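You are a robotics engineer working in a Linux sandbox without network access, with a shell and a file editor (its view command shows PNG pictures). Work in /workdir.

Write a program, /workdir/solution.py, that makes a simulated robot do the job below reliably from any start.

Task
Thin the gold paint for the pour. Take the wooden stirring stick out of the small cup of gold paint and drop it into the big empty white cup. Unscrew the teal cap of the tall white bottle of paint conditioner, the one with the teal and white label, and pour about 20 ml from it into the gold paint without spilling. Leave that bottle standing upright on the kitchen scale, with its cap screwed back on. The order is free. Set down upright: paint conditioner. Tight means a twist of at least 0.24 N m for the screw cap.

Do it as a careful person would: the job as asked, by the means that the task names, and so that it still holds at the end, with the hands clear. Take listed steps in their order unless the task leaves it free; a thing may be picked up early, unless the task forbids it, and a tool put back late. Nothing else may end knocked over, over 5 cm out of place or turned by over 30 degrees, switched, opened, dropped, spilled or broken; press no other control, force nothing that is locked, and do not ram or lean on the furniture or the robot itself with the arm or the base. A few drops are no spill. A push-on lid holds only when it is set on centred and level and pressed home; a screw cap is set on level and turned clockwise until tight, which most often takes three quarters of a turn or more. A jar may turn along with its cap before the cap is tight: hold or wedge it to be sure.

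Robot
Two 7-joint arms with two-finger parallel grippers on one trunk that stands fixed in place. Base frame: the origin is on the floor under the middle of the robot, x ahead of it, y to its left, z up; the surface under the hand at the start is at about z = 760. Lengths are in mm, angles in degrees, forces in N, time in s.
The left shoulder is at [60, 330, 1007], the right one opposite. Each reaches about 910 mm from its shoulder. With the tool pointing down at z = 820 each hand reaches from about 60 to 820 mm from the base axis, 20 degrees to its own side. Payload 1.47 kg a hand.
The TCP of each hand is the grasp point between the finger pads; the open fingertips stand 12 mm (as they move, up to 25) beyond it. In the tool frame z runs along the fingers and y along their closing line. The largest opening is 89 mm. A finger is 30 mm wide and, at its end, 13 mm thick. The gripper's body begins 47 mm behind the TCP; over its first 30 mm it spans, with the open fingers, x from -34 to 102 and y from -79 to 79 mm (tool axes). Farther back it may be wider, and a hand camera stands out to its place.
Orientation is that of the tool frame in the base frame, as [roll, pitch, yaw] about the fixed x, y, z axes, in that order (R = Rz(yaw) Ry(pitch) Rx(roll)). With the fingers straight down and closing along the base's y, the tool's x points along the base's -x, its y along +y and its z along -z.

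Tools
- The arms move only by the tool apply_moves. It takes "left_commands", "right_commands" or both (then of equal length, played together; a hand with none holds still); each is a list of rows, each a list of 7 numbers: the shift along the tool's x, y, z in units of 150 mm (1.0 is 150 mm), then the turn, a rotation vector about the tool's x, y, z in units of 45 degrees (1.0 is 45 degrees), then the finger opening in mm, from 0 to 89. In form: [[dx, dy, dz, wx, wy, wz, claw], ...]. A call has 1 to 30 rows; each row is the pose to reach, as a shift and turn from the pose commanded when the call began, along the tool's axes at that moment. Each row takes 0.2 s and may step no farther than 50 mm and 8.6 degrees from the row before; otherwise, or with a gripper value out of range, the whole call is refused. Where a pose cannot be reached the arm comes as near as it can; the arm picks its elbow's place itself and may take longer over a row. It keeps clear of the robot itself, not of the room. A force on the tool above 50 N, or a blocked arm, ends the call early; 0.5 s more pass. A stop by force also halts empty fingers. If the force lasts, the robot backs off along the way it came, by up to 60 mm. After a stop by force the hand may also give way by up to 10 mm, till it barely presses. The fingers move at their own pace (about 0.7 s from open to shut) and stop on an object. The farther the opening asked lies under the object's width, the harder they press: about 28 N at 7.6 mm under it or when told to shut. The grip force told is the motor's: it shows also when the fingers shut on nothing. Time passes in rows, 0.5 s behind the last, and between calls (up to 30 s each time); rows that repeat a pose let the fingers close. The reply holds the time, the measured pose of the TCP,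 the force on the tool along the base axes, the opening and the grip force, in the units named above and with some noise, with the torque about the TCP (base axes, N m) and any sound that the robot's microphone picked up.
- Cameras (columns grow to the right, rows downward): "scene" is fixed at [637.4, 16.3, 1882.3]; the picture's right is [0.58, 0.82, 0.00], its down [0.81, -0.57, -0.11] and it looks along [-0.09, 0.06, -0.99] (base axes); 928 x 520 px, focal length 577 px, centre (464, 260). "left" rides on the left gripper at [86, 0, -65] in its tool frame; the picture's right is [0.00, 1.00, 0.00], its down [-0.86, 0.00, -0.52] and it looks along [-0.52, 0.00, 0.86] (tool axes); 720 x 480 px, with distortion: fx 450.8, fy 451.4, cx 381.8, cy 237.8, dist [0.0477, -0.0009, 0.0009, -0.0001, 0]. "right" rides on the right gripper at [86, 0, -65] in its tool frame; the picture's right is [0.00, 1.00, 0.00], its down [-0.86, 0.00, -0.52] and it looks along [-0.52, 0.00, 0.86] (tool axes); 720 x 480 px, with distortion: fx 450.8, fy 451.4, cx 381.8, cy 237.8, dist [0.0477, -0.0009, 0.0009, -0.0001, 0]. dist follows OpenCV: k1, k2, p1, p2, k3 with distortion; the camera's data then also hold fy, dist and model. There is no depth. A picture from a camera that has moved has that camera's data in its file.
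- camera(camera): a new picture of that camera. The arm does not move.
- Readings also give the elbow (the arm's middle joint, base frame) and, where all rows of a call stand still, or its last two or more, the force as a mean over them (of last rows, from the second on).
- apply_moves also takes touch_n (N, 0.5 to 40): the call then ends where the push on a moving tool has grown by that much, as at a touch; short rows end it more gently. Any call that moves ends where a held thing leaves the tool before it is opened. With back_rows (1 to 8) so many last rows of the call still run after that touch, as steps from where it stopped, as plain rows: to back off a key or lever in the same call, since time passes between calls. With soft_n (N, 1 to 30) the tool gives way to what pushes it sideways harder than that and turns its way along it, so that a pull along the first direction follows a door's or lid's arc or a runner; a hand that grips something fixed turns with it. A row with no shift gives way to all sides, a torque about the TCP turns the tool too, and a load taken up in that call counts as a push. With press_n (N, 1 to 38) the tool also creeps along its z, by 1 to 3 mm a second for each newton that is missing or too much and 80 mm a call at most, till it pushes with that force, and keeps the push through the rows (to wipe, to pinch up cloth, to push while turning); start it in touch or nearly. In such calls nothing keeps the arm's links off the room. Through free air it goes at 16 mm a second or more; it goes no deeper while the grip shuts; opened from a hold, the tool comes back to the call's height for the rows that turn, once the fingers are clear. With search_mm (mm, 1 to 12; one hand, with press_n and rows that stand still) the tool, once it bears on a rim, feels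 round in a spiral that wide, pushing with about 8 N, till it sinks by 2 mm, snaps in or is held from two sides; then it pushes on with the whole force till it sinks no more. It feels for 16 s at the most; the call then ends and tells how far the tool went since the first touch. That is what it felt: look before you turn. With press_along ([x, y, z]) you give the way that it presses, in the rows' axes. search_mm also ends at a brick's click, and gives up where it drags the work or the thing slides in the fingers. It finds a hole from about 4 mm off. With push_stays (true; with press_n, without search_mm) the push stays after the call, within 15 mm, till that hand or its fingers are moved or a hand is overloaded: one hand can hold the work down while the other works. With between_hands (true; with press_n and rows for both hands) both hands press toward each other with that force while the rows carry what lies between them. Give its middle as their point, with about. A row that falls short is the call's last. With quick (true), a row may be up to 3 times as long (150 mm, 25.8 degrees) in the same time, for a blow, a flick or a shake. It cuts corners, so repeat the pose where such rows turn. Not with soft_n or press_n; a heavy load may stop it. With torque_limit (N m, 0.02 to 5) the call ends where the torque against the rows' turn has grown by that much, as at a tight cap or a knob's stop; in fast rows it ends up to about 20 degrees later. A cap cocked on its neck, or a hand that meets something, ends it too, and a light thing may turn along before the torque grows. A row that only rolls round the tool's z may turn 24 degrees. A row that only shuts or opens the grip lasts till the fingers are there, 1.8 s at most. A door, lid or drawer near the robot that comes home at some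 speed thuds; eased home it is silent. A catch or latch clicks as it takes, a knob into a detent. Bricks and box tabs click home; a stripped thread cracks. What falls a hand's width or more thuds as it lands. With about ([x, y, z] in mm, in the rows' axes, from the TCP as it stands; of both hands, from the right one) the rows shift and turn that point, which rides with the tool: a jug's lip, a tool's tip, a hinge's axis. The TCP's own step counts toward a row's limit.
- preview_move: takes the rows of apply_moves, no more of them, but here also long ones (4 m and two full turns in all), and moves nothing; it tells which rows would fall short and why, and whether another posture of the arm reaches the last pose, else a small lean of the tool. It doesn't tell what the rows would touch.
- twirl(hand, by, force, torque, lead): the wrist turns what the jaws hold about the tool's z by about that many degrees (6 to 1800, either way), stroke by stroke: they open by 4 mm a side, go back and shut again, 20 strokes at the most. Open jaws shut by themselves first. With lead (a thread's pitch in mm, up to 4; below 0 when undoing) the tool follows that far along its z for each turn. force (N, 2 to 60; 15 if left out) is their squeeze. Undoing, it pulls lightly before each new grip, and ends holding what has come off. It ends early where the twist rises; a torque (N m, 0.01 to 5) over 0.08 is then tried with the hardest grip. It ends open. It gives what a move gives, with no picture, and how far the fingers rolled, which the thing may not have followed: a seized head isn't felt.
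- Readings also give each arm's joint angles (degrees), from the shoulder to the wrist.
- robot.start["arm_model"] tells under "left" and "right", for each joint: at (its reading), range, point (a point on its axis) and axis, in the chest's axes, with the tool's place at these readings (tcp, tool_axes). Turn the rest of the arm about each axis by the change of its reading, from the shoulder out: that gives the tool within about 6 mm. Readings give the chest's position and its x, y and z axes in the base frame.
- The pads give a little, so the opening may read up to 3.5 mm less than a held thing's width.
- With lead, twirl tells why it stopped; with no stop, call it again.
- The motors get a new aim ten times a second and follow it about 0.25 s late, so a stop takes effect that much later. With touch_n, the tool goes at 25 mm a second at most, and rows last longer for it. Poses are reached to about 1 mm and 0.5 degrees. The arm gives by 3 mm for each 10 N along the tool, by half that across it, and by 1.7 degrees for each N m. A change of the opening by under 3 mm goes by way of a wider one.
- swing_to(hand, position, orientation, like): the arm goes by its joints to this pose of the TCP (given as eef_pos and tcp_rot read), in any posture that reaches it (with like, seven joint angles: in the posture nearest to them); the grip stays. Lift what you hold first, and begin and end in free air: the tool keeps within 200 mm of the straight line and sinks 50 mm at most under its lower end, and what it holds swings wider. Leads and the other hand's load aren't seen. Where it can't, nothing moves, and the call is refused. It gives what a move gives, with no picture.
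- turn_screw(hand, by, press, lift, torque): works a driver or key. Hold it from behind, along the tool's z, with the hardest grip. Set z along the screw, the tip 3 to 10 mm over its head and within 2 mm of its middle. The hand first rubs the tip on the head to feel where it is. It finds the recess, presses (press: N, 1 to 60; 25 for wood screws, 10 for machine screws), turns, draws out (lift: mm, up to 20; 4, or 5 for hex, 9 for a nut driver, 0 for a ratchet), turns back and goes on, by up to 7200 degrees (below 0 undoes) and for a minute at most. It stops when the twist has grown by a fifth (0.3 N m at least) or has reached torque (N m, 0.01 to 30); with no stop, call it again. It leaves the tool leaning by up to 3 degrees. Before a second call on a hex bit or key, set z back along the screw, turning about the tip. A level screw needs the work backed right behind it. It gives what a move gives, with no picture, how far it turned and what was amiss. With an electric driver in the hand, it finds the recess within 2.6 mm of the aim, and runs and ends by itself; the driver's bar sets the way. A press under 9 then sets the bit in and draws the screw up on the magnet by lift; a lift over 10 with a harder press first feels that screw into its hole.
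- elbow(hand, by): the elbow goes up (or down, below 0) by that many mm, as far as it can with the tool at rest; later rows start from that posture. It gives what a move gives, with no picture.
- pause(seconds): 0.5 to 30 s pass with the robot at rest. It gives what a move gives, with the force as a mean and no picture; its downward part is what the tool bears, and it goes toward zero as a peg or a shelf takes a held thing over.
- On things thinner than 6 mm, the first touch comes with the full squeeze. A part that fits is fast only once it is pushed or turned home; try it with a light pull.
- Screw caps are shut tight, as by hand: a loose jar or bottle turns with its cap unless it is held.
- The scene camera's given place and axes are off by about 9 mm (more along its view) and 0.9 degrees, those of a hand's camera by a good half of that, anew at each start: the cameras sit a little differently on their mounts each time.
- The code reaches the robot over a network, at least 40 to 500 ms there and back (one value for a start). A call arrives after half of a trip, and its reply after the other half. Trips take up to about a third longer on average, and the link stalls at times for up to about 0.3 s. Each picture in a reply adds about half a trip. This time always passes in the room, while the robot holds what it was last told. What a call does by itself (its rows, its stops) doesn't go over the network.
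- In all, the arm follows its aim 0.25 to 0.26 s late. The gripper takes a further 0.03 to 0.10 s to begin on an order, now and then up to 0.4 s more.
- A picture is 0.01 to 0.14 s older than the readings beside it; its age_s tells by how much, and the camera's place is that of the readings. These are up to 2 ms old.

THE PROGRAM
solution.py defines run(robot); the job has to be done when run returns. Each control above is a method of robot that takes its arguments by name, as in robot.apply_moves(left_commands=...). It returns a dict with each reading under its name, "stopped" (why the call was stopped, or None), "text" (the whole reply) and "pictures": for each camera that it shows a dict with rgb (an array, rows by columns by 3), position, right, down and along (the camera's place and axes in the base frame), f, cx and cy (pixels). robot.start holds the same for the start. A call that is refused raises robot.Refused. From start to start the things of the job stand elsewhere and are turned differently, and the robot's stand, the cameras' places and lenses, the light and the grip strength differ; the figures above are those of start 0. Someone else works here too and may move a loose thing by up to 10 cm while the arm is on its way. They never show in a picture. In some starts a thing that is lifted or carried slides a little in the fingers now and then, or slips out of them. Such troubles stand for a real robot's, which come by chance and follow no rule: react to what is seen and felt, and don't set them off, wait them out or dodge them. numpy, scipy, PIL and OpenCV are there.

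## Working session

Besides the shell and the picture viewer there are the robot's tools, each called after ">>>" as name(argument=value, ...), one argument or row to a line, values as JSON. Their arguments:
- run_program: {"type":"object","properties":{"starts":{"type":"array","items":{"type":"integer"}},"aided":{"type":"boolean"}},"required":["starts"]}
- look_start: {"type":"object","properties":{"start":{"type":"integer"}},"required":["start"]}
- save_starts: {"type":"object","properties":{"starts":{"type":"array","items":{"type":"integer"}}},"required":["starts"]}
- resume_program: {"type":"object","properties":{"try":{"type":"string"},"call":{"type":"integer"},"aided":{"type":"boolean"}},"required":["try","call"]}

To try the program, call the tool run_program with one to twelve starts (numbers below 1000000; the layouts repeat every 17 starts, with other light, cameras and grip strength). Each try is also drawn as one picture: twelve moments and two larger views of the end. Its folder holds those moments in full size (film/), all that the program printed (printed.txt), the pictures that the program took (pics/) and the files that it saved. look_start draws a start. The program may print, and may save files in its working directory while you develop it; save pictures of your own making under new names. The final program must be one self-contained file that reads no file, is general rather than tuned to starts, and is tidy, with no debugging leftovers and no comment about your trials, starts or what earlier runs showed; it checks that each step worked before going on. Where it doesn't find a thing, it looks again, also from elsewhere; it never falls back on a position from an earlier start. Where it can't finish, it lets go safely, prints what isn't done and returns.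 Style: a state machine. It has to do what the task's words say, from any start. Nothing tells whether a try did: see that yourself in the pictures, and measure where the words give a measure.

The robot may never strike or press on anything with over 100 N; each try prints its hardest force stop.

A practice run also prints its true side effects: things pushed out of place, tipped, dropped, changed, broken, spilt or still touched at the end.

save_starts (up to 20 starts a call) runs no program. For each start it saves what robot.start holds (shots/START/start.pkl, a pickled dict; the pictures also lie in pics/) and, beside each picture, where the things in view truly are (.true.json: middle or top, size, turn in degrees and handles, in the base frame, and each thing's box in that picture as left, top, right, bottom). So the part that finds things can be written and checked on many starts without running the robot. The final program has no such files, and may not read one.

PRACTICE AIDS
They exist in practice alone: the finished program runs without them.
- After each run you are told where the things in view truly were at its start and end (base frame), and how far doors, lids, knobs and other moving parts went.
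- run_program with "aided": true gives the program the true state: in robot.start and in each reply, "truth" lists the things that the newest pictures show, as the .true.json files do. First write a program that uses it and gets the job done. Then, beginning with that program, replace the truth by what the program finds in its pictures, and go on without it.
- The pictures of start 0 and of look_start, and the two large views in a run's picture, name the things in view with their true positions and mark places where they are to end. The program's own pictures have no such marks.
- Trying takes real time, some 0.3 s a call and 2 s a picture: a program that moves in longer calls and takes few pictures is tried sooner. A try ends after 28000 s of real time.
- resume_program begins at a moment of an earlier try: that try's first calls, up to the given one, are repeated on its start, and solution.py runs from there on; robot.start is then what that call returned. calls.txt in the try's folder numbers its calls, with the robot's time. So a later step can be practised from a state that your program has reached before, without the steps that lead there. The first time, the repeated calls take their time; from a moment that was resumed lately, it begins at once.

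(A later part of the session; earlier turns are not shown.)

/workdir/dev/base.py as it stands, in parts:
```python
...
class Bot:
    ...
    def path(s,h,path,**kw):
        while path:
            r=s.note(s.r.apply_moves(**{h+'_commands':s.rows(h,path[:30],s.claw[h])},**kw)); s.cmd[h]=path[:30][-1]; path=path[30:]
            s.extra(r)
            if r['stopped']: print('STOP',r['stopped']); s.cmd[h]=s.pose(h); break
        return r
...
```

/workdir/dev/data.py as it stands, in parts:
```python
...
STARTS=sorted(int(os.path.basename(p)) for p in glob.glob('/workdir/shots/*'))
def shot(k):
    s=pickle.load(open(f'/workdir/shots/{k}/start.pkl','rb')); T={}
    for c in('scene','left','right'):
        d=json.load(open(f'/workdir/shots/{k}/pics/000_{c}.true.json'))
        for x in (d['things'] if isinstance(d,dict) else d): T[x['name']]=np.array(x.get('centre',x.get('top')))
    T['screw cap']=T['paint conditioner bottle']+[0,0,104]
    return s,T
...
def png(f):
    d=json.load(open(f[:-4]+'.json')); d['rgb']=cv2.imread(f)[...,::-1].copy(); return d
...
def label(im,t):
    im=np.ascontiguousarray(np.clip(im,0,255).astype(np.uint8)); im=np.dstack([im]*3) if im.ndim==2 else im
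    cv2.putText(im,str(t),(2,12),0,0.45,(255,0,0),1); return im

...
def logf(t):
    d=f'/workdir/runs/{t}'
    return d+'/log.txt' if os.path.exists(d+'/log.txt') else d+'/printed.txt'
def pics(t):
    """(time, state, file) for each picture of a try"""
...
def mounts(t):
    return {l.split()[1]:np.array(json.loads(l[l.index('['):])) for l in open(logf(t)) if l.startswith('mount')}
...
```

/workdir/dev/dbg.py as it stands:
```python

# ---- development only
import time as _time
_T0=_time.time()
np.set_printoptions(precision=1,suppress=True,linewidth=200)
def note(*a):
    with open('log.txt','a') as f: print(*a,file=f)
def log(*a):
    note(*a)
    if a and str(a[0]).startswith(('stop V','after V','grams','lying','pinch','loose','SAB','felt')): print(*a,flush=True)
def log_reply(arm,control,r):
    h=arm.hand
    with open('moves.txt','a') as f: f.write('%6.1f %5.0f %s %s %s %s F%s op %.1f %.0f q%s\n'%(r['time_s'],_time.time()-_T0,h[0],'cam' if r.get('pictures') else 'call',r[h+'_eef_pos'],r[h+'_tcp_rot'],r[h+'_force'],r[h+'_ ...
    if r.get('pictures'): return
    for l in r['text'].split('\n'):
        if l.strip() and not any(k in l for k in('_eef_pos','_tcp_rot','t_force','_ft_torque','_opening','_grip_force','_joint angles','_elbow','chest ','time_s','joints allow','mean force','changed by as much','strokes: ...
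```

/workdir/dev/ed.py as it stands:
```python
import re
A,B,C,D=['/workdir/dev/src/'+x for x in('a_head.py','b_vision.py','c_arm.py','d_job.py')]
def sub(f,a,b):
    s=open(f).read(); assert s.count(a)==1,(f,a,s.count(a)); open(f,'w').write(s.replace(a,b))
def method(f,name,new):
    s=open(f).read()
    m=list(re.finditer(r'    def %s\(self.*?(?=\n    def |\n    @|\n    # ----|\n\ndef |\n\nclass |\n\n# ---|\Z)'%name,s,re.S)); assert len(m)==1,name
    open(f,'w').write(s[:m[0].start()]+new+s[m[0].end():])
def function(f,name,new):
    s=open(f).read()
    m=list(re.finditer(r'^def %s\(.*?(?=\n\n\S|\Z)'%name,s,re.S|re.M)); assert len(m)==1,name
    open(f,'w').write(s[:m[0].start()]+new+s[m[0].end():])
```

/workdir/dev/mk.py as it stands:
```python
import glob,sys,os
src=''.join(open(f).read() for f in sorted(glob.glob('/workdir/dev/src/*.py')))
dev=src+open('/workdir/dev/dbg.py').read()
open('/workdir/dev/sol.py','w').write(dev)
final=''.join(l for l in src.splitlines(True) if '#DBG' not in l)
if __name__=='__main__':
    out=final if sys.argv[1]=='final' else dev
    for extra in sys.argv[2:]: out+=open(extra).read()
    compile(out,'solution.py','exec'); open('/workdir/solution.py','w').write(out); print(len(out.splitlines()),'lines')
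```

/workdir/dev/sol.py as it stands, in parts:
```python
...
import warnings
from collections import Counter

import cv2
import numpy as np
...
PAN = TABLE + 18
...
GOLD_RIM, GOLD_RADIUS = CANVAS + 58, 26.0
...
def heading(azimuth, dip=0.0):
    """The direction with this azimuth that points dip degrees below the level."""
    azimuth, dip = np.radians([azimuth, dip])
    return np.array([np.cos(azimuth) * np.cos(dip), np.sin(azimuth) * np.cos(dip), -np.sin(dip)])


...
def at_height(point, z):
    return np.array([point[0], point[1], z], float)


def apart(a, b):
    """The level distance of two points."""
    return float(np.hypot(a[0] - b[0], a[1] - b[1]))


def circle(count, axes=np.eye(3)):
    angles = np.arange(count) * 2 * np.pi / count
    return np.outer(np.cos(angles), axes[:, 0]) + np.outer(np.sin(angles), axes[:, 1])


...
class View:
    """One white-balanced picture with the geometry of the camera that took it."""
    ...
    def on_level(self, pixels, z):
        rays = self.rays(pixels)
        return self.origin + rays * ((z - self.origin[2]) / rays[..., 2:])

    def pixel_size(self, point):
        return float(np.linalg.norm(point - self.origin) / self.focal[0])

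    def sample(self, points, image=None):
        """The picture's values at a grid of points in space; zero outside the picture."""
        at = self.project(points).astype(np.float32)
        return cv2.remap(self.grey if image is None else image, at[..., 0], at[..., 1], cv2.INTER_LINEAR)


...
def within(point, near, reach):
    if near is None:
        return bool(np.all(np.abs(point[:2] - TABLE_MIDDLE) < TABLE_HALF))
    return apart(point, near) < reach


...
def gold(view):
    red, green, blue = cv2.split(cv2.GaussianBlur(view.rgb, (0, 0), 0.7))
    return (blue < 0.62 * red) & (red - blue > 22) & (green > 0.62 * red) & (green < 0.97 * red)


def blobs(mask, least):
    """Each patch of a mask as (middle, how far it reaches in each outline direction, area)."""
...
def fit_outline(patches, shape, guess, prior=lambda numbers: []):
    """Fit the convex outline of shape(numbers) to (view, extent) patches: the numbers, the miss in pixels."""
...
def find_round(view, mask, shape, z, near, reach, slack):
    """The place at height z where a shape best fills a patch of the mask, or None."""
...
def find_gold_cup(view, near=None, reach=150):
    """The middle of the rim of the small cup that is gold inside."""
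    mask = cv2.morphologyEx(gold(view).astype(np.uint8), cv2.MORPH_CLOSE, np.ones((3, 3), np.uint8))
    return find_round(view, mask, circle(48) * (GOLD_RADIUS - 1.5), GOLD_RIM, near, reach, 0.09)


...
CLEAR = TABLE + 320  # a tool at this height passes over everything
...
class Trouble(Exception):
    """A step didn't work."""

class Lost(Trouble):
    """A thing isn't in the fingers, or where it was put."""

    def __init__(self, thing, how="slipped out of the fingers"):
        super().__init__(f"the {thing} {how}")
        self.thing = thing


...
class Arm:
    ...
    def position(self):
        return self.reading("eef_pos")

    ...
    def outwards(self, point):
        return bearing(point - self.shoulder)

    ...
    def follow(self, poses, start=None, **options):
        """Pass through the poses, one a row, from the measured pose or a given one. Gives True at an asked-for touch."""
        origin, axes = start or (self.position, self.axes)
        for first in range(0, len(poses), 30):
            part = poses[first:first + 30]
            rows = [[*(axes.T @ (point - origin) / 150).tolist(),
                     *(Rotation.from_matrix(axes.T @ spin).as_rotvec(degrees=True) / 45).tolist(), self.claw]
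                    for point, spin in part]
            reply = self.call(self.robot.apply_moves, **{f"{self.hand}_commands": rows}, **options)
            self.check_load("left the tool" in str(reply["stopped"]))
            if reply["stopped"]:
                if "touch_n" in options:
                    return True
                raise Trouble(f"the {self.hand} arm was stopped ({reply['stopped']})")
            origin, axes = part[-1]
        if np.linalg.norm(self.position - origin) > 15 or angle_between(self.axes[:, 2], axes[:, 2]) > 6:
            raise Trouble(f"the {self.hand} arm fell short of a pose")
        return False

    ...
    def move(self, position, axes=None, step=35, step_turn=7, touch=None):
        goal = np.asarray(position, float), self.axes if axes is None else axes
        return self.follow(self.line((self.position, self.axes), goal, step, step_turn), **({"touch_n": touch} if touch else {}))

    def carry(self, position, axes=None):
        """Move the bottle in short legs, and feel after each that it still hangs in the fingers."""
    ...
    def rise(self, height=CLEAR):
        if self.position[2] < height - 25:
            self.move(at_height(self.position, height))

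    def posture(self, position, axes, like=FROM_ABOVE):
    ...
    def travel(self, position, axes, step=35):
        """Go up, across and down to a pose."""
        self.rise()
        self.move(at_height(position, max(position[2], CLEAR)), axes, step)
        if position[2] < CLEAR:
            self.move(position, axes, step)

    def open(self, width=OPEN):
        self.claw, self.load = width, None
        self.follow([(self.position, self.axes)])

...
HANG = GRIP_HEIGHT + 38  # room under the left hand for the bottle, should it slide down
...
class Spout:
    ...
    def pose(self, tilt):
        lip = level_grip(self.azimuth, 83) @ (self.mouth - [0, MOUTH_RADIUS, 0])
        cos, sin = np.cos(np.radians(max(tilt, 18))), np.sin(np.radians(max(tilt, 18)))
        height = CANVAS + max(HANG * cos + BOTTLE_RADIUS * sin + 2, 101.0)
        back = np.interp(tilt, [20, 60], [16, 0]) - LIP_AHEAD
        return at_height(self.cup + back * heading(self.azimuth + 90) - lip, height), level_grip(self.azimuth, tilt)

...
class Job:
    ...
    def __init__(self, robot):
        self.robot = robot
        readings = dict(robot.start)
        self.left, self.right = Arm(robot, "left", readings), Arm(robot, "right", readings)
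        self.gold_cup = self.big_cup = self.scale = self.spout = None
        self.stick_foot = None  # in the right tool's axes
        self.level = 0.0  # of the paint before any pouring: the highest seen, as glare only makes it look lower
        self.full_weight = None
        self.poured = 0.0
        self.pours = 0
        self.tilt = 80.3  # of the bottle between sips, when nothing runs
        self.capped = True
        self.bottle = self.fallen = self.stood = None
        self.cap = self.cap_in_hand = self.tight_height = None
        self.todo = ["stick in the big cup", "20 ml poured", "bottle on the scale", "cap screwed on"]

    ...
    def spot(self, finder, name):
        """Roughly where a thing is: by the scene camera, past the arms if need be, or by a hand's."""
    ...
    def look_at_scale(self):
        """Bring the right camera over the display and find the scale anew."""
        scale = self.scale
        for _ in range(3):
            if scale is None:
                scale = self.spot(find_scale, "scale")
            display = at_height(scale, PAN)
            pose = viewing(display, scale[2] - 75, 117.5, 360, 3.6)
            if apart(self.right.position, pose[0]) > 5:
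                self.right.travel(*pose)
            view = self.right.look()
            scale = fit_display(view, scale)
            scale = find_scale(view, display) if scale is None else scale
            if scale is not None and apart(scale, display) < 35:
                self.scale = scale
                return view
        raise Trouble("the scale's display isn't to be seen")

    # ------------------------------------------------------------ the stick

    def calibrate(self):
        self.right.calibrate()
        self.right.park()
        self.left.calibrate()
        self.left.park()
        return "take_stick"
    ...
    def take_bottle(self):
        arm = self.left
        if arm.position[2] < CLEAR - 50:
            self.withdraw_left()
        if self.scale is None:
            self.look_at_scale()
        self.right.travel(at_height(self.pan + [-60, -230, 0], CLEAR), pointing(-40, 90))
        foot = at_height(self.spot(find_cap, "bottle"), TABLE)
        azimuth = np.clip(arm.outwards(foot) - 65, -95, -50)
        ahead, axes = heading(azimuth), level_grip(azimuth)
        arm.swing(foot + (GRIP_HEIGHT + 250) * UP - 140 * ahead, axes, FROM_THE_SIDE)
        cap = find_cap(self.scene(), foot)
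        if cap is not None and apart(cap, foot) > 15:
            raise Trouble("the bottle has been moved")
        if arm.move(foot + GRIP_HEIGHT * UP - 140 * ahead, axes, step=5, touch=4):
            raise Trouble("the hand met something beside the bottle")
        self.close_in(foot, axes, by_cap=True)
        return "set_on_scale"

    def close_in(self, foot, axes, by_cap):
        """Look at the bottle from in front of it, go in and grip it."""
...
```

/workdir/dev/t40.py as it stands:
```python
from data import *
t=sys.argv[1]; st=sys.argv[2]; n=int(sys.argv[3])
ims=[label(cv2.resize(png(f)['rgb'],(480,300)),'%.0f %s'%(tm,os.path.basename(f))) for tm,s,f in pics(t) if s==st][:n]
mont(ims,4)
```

View /tmp/a.png

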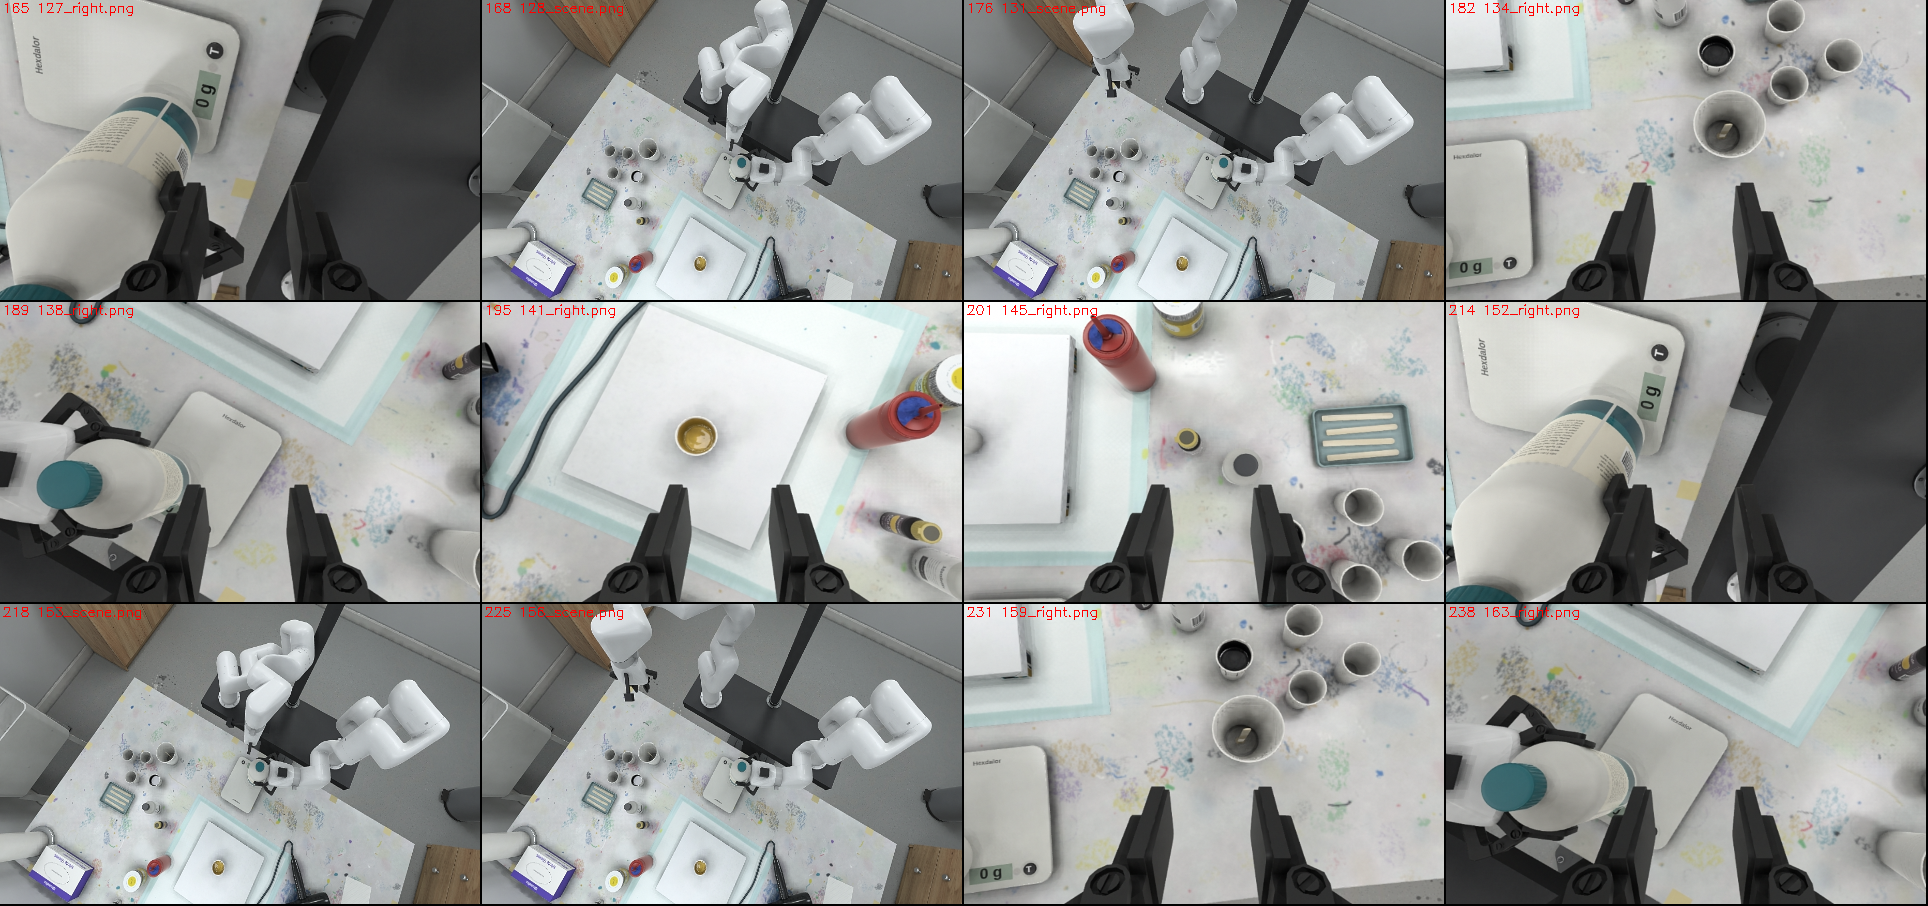

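```bash
cd /workdir/dev; cp -r src src_v5; cat > p1.py <<'E'
from ed import *
sub(A,"from collections import Counter\n","from collections import Counter\nfrom contextlib import suppress\n")
sub(C,'''class Lost(Trouble):''','''class Short(Trouble):
    """An arm didn't get to a pose."""


class Lost(Trouble):''')
sub(C,'raise Trouble(f"the {self.hand} arm fell short of a pose")','raise Short(f"the {self.hand} arm fell short of a pose")')
sub(C,'''        if self.position[2] < height - 25:
            self.move(at_height(self.position, height))
''','''        """Go straight up; an arm that is stretched too far for that draws in at the top."""
        if self.position[2] < height - 25:
            try:
                self.move(at_height(self.position, height))
            except Short:
                self.move(at_height(self.position - 80 * heading(self.outwards(self.position)), height))
''')
sub(C,'''        self.move(at_height(position, max(position[2], CLEAR)), axes, step)
        if position[2] < CLEAR:
            self.move(position, axes, step)
''','''        if position[2] < CLEAR:
            with suppress(Short):
                self.move(at_height(position, CLEAR), axes, step)
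        self.move(position, axes, step)
''')
sub(D,'''            if scale is None:
                scale = self.spot(find_scale, "scale")
''','''            if scale is None:
                self.uncover_scale()
                scale = self.spot(find_scale, "scale")
''')
sub(D,'''        raise Trouble("the scale's display isn't to be seen")
''','''        raise Trouble("the scale's display isn't to be seen")

    def uncover_scale(self):
        """A carried bottle may hide the display: take it back over the place where it was found."""
        arm = self.left
        if arm.load and arm.position[2] > PAN + HANG - 10:
            self.right.rise()
            arm.carry(at_height(self.found[0], arm.position[2]), self.found[1])
''')
sub(D,"        self.bottle = self.fallen = self.stood = None\n","        self.bottle = None\n        self.found = self.stood = self.fallen = None  # poses of the left hand at the bottle\n")
sub(D,"        self.close_in(foot, axes, by_cap=True)\n","        self.close_in(foot, axes, by_cap=True)\n        self.found = self.stood\n")
E
python3 p1.py; python3 mk.py final; python3 lint.py; cat t34.py; python3 t34.py 027
```

```text
1495 lines
undefined set()
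unused defs {'recover_cap', 'recover_stick', 'recover_bottle'}
unused names {'_'}
unused attrs set()
unknown attrs set()
longest line 129
from data import *
import mk; from sol import *
ims=[]
for d in sorted(sum([glob.glob('/workdir/runs/%s_*'%k) for k in sys.argv[1:]],[])):
    t=os.path.basename(d); M=mounts(t)
    P=[p for p in pics(t) if p[1]=='stand_up']
    if not P: continue
    cup=[np.array(l[l.index('[')+1:l.index(']')].split(),float) for l in open(logf(t)) if l.startswith('aim')][-1]
    v=View(png(P[-1][2]),M['right']); c=v.project(cup).astype(int)
    ims.append(label(cv2.resize(v.rgb[max(c[1]-110,0):c[1]+90,c[0]-100:c[0]+100],None,fx=1.25,fy=1.25),t))
mont(ims,6)
```

View /tmp/a.png

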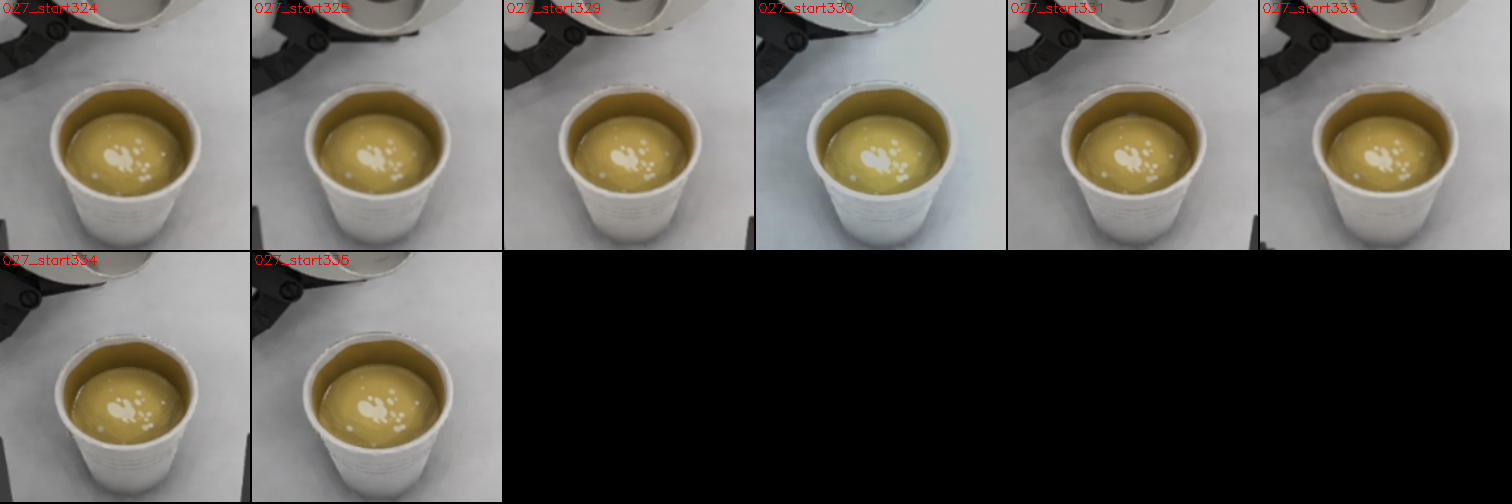

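```bash
cd /workdir/dev; cat > p2.py <<'E'
from ed import *
sub(A,"from contextlib import suppress\n","")
sub(C,'''            with suppress(Short):
                self.move(at_height(position, CLEAR), axes, step)
''','''            try:
                self.move(at_height(position, CLEAR), axes, step)
            except Short:
                if apart(self.position, position) > 50:
                    raise
''')
E
python3 p2.py; python3 t40.py 027_start326 take_stick 12; grep -h "^take_\|^drop_\|^carry\|^pour\|^screw\|^tight\|^unscrew\|^weigh" ../runs/027_*/printed.txt | sort | uniq -c
```

```text
      3 drop_stick: the big cup isn't where it was seen
      2 take_bottle: the bottle isn't where it was seen
      3 take_cap: the cap isn't where it was
      1 take_cap: the right arm fell short of a pose
     12 take_stick: the gold paint isn't where it was seen
```

View /tmp/a.png

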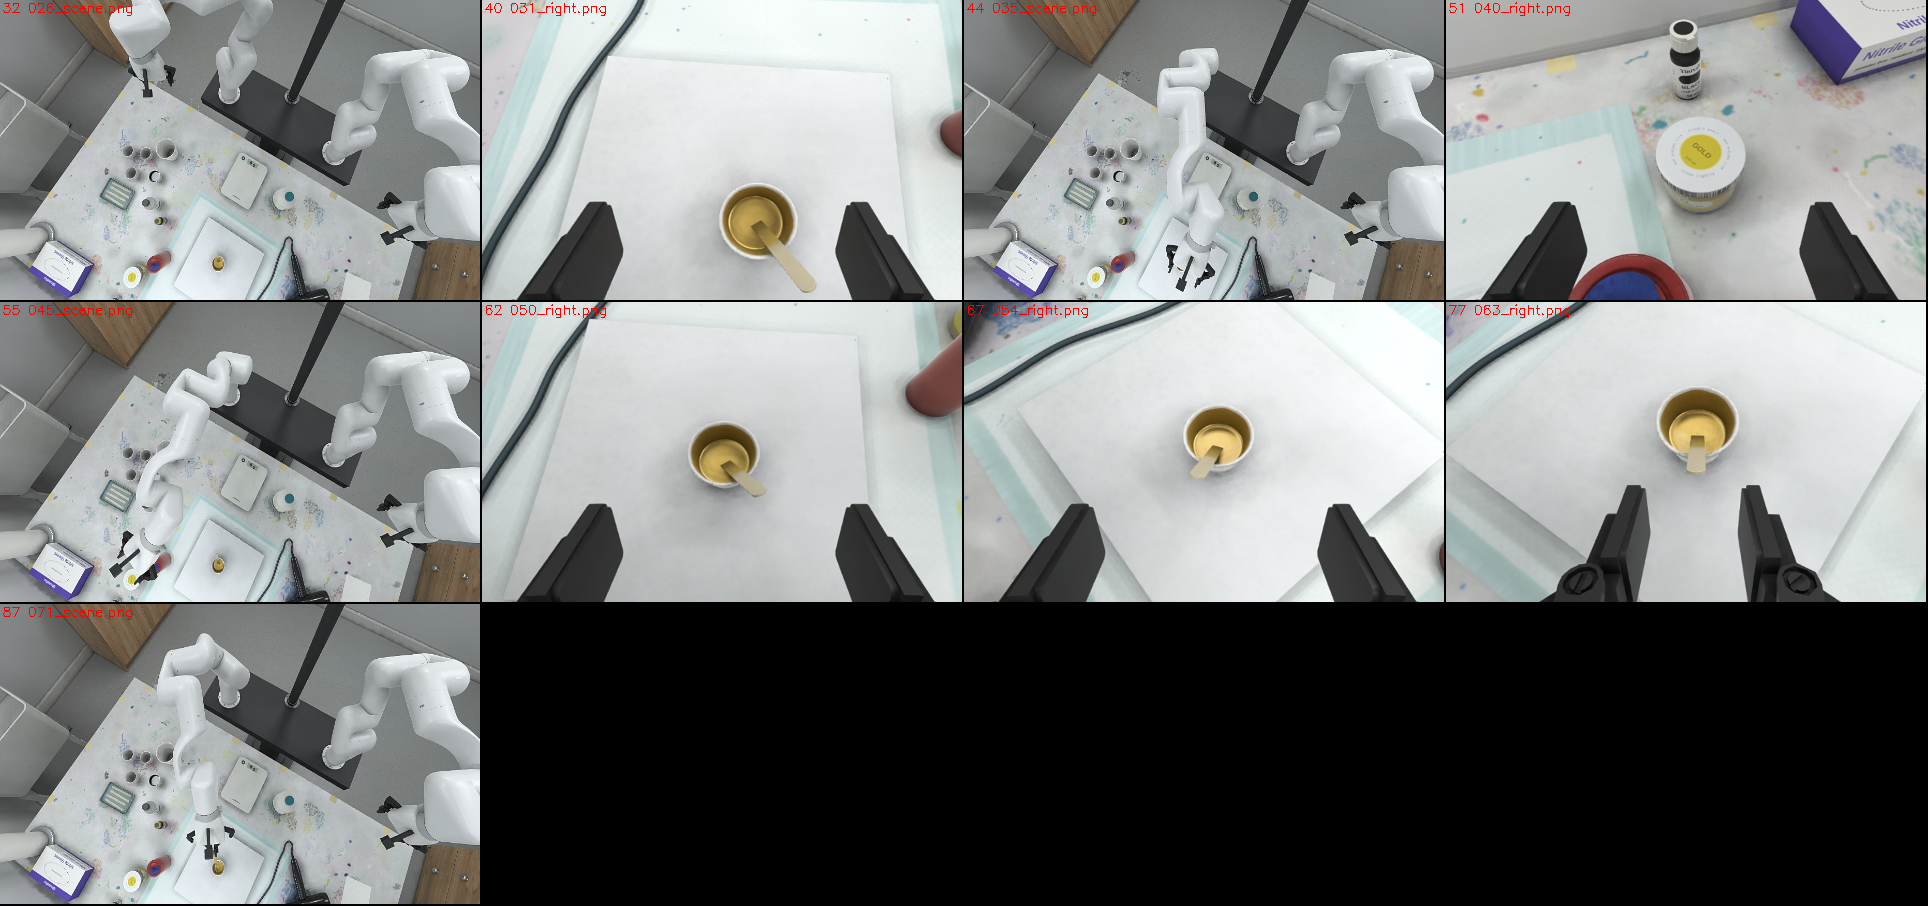

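```bash
cd /workdir/dev; cat > t41.py <<'E'
from data import *
import mk; from sol import *
import sol
fs=sorted(glob.glob('/workdir/runs/0[12]*/pics/*_scene.png'))
rng=np.random.default_rng(0); fs=[fs[i] for i in rng.permutation(len(fs))[:260]]
rows=[];ims=[]
for f in fs:
    v=View(png(f))
    mask = cv2.morphologyEx(gold(v).astype(np.uint8), cv2.MORPH_CLOSE, np.ones((3, 3), np.uint8))
    shape=circle(48)*(GOLD_RADIUS-1.5)
    for middle,extent,area in blobs(mask,25):
        g=v.on_level(middle,GOLD_RIM); size=24.5/v.pixel_size(g)
        if not within(g,None,0) or not 0.45<area/(np.pi*size**2)<3: continue
        p,miss=fit_outline([(v,extent)],lambda xy:shape+at_height(xy,GOLD_RIM),g[:2]); p=at_height(p,GOLD_RIM)
        m=miss/(size+8)
        if m>0.12: continue
        ins=v.sample(p+circle(40)*np.linspace(3,19,8)[:,None,None],v.rgb).reshape(-1,3); c=np.median(ins,0)
        ring=v.sample(p+circle(60)*np.linspace(40,60,5)[:,None,None]).ravel()
        rows.append((p[0],p[1],m,area/(np.pi*size**2),c[0],c[1]/c[0],c[2]/c[0],np.percentile(ins[:,0],10),np.median(ring)))
R=np.array(rows); np.set_printoptions(precision=2)
lab=R[:,1]<-150
print('x y miss area R G/R B/R R10 ring')
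for n,k in(('cup',~lab),('other',lab)):
    print(n,k.sum()); print(np.percentile(R[k],[0,2,50,98,100],axis=0))
E
python3 t41.py
```

```text
x y miss area R G/R B/R R10 ring
cup 238
[[754.74 -32.94   0.01   0.45 119.07   0.8    0.36  55.54 186.45]
 [757.97 -19.6    0.01   0.68 124.39   0.81   0.39  74.71 192.57]
 [830.95  37.77   0.02   1.04 168.58   0.84   0.45 113.64 206.19]
 [893.83  99.4    0.05   1.18 231.32   0.88   0.57 178.67 217.65]
 [894.37 104.88   0.09   1.22 240.56   0.88   0.58 186.42 218.95]]
other 14
[[ 979.73 -266.46    0.06    0.58  209.44    0.92    0.32  187.8   151.26]
 [ 979.74 -266.45    0.06    0.58  209.63    0.92    0.32  188.17  151.49]
 [1009.51 -266.4     0.07    0.68  221.      0.93    0.33  194.83  189.91]
 [1009.55 -264.87    0.08    0.7   224.62    0.93    0.34  198.69  201.63]
 [1009.55 -264.86    0.08    0.7   224.7     0.93    0.34  198.87  205.01]]
```

```bash
cd /workdir/dev; cat > p3.py <<'E'
from ed import *
function(B,'find_gold_cup','''def find_gold_cup(view, near=None, reach=150):
    """The middle of the rim of the small cup that is gold inside, and not as yellow as a jar's label."""
    mask = cv2.morphologyEx(gold(view).astype(np.uint8), cv2.MORPH_CLOSE, np.ones((3, 3), np.uint8))
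    rim = find_round(view, mask, circle(48) * (GOLD_RADIUS - 1.5), GOLD_RIM, near, reach, 0.09)
    if rim is None or near is not None:
        return rim
    red, green, blue = np.median(view.sample(rim + circle(40) * np.arange(3, 20)[:, None, None], view.rgb), axis=(0, 1))
    find_gold_cup.d = green / red, (green - blue) / red  #DBG
    return rim if green < 0.9 * red or green - blue < 0.5 * red else None
''')
E
python3 p3.py; cat > t42.py <<'E'
from data import *
import mk; from sol import *
fs=sorted(glob.glob('/workdir/runs/0[12]*/pics/*_scene.png'))
rng=np.random.default_rng(1); fs=[fs[i] for i in rng.permutation(len(fs))[:500]]
R=[];none=0
for f in fs:
    v=View(png(f)); find_gold_cup.d=None; p=find_gold_cup(v)
    if find_gold_cup.d is None: none+=1; continue
    R.append((*find_gold_cup.d,p is not None, 0 if p is None else p[1]))
R=np.array(R,float); np.set_printoptions(precision=2); print(none)
k=R[:,2]>0; print(k.sum(),np.percentile(R[k],[0,2,50,98,100],axis=0)); print(R[~k])
# starts
for s in STARTS:
    st,T=shot(s); p=find_gold_cup(View(st['pictures']['scene']))
    if p is None: print('start',s,'none',find_gold_cup.d)
# the hand camera, whole-table search
for f in('182 134','189 138','195 141','201 145'):
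    v=View(png('/workdir/runs/027_start326/pics/%s_right.png'%f.split()[1]),mounts('027_start326')['right']); find_gold_cup.d=None; print(find_gold_cup(v),find_gold_cup.d)
v=View(png('/workdir/runs/027_start326/pics/035_scene.png')); print(find_gold_cup(v),find_gold_cup.d)
E
python3 t42.py
```

```text
33
465 [[  0.8    0.29   1.   -33.72]
 [  0.8    0.3    1.   -26.29]
 [  0.84   0.39   1.    36.12]
 [  0.87   0.42   1.    99.66]
 [  0.88   0.44   1.   104.88]]
[[0.92 0.6  0.   0.  ]
 [0.93 0.59 0.   0.  ]]
None None
None None
[773.69  31.79 858.  ] (np.float32(0.8097961), np.float32(0.41455787))
None None
None (np.float32(0.9300878), np.float32(0.5927207))
```

```bash
cd /workdir/dev; cat > t43.py <<'E'
from data import *
import mk; from sol import *
def vec(l): return np.array(l[l.index('[')+1:l.index(']')].split(),float)
for d in sorted(sum([glob.glob('/workdir/runs/%s_*'%k) for k in sys.argv[1:]],[])):
    t=os.path.basename(d); L=open(logf(t)).read().split('\n')
    v=View(png(d+'/pics/000_scene.png'))
    S=[View(png(f)) for tm,s,f in pics(t) if f.endswith('scene.png')]
    out=[]
    for name,f in(('gold',find_gold_cup),('bottle',find_cap),('big cup',find_big_cup)):
        a=f(v); b=[vec(l) for l in L if l.startswith(name+' [')]
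        if name=='gold': b+=[vec(l) for l in L if l.startswith('aim [')]
        if a is None: a=f(S[0])
        out.append('%s %s'%(name,'?' if a is None or not b else '%.0f'%max(apart(a,x) for x in (b if name!='bottle' else b[:2]))))
    if any(o.split()[-1]=='?' or float(o.split()[-1])>30 for o in out): print(t,out)
E
python3 t43.py 010 011 012 019 022 026 027; python3 mk.py dev x_mov.py
```

```text
1586 linesTraceback (most recent call last):
  File "/workdir/dev/t43.py", line 6, in <module>
    v=View(png(d+'/pics/000_scene.png'))
           ~~~^^^^^^^^^^^^^^^^^^^^^^^^^
  File "/workdir/dev/data.py", line 14, in png
    d=json.load(open(f[:-4]+'.json')); d['rgb']=cv2.imread(f)[...,::-1].copy(); return d
                ~~~~^^^^^^^^^^^^^^^^
FileNotFoundError: [Errno 2] No such file or directory: '/workdir/runs/010_start0/pics/000_scene.json'
```

```bash
cd /workdir/dev; ls ../runs/026_start312 ../runs/026_start312/pics | head -30; sed -i "s|v=View(png(d+'/pics/000_scene.png'))|v=None|; s|a=f(v); b=|a=f(S[0]); b=|" t43.py; python3 t43.py 010 011 012 019 022 026 027
```

```text
../runs/026_start312:
calls.txt
film
film.png
log.txt
moves.txt
pics
printed.txt
solution.py

../runs/026_start312/pics:
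000_left.json
000_left.png
000_right.json
000_right.png
000_scene.json
000_scene.png
003_right.json
003_right.png
007_right.json
007_right.png
010_right.json
010_right.png
015_left.json
015_left.png
019_left.json
019_left.png
023_left.json
023_left.png
026_scene.jsonTraceback (most recent call last):
  File "/workdir/dev/t43.py", line 10, in <module>
    a=f(S[0]); b=[vec(l) for l in L if l.startswith(name+' [')]
        ~^^^
IndexError: list index out of range
```

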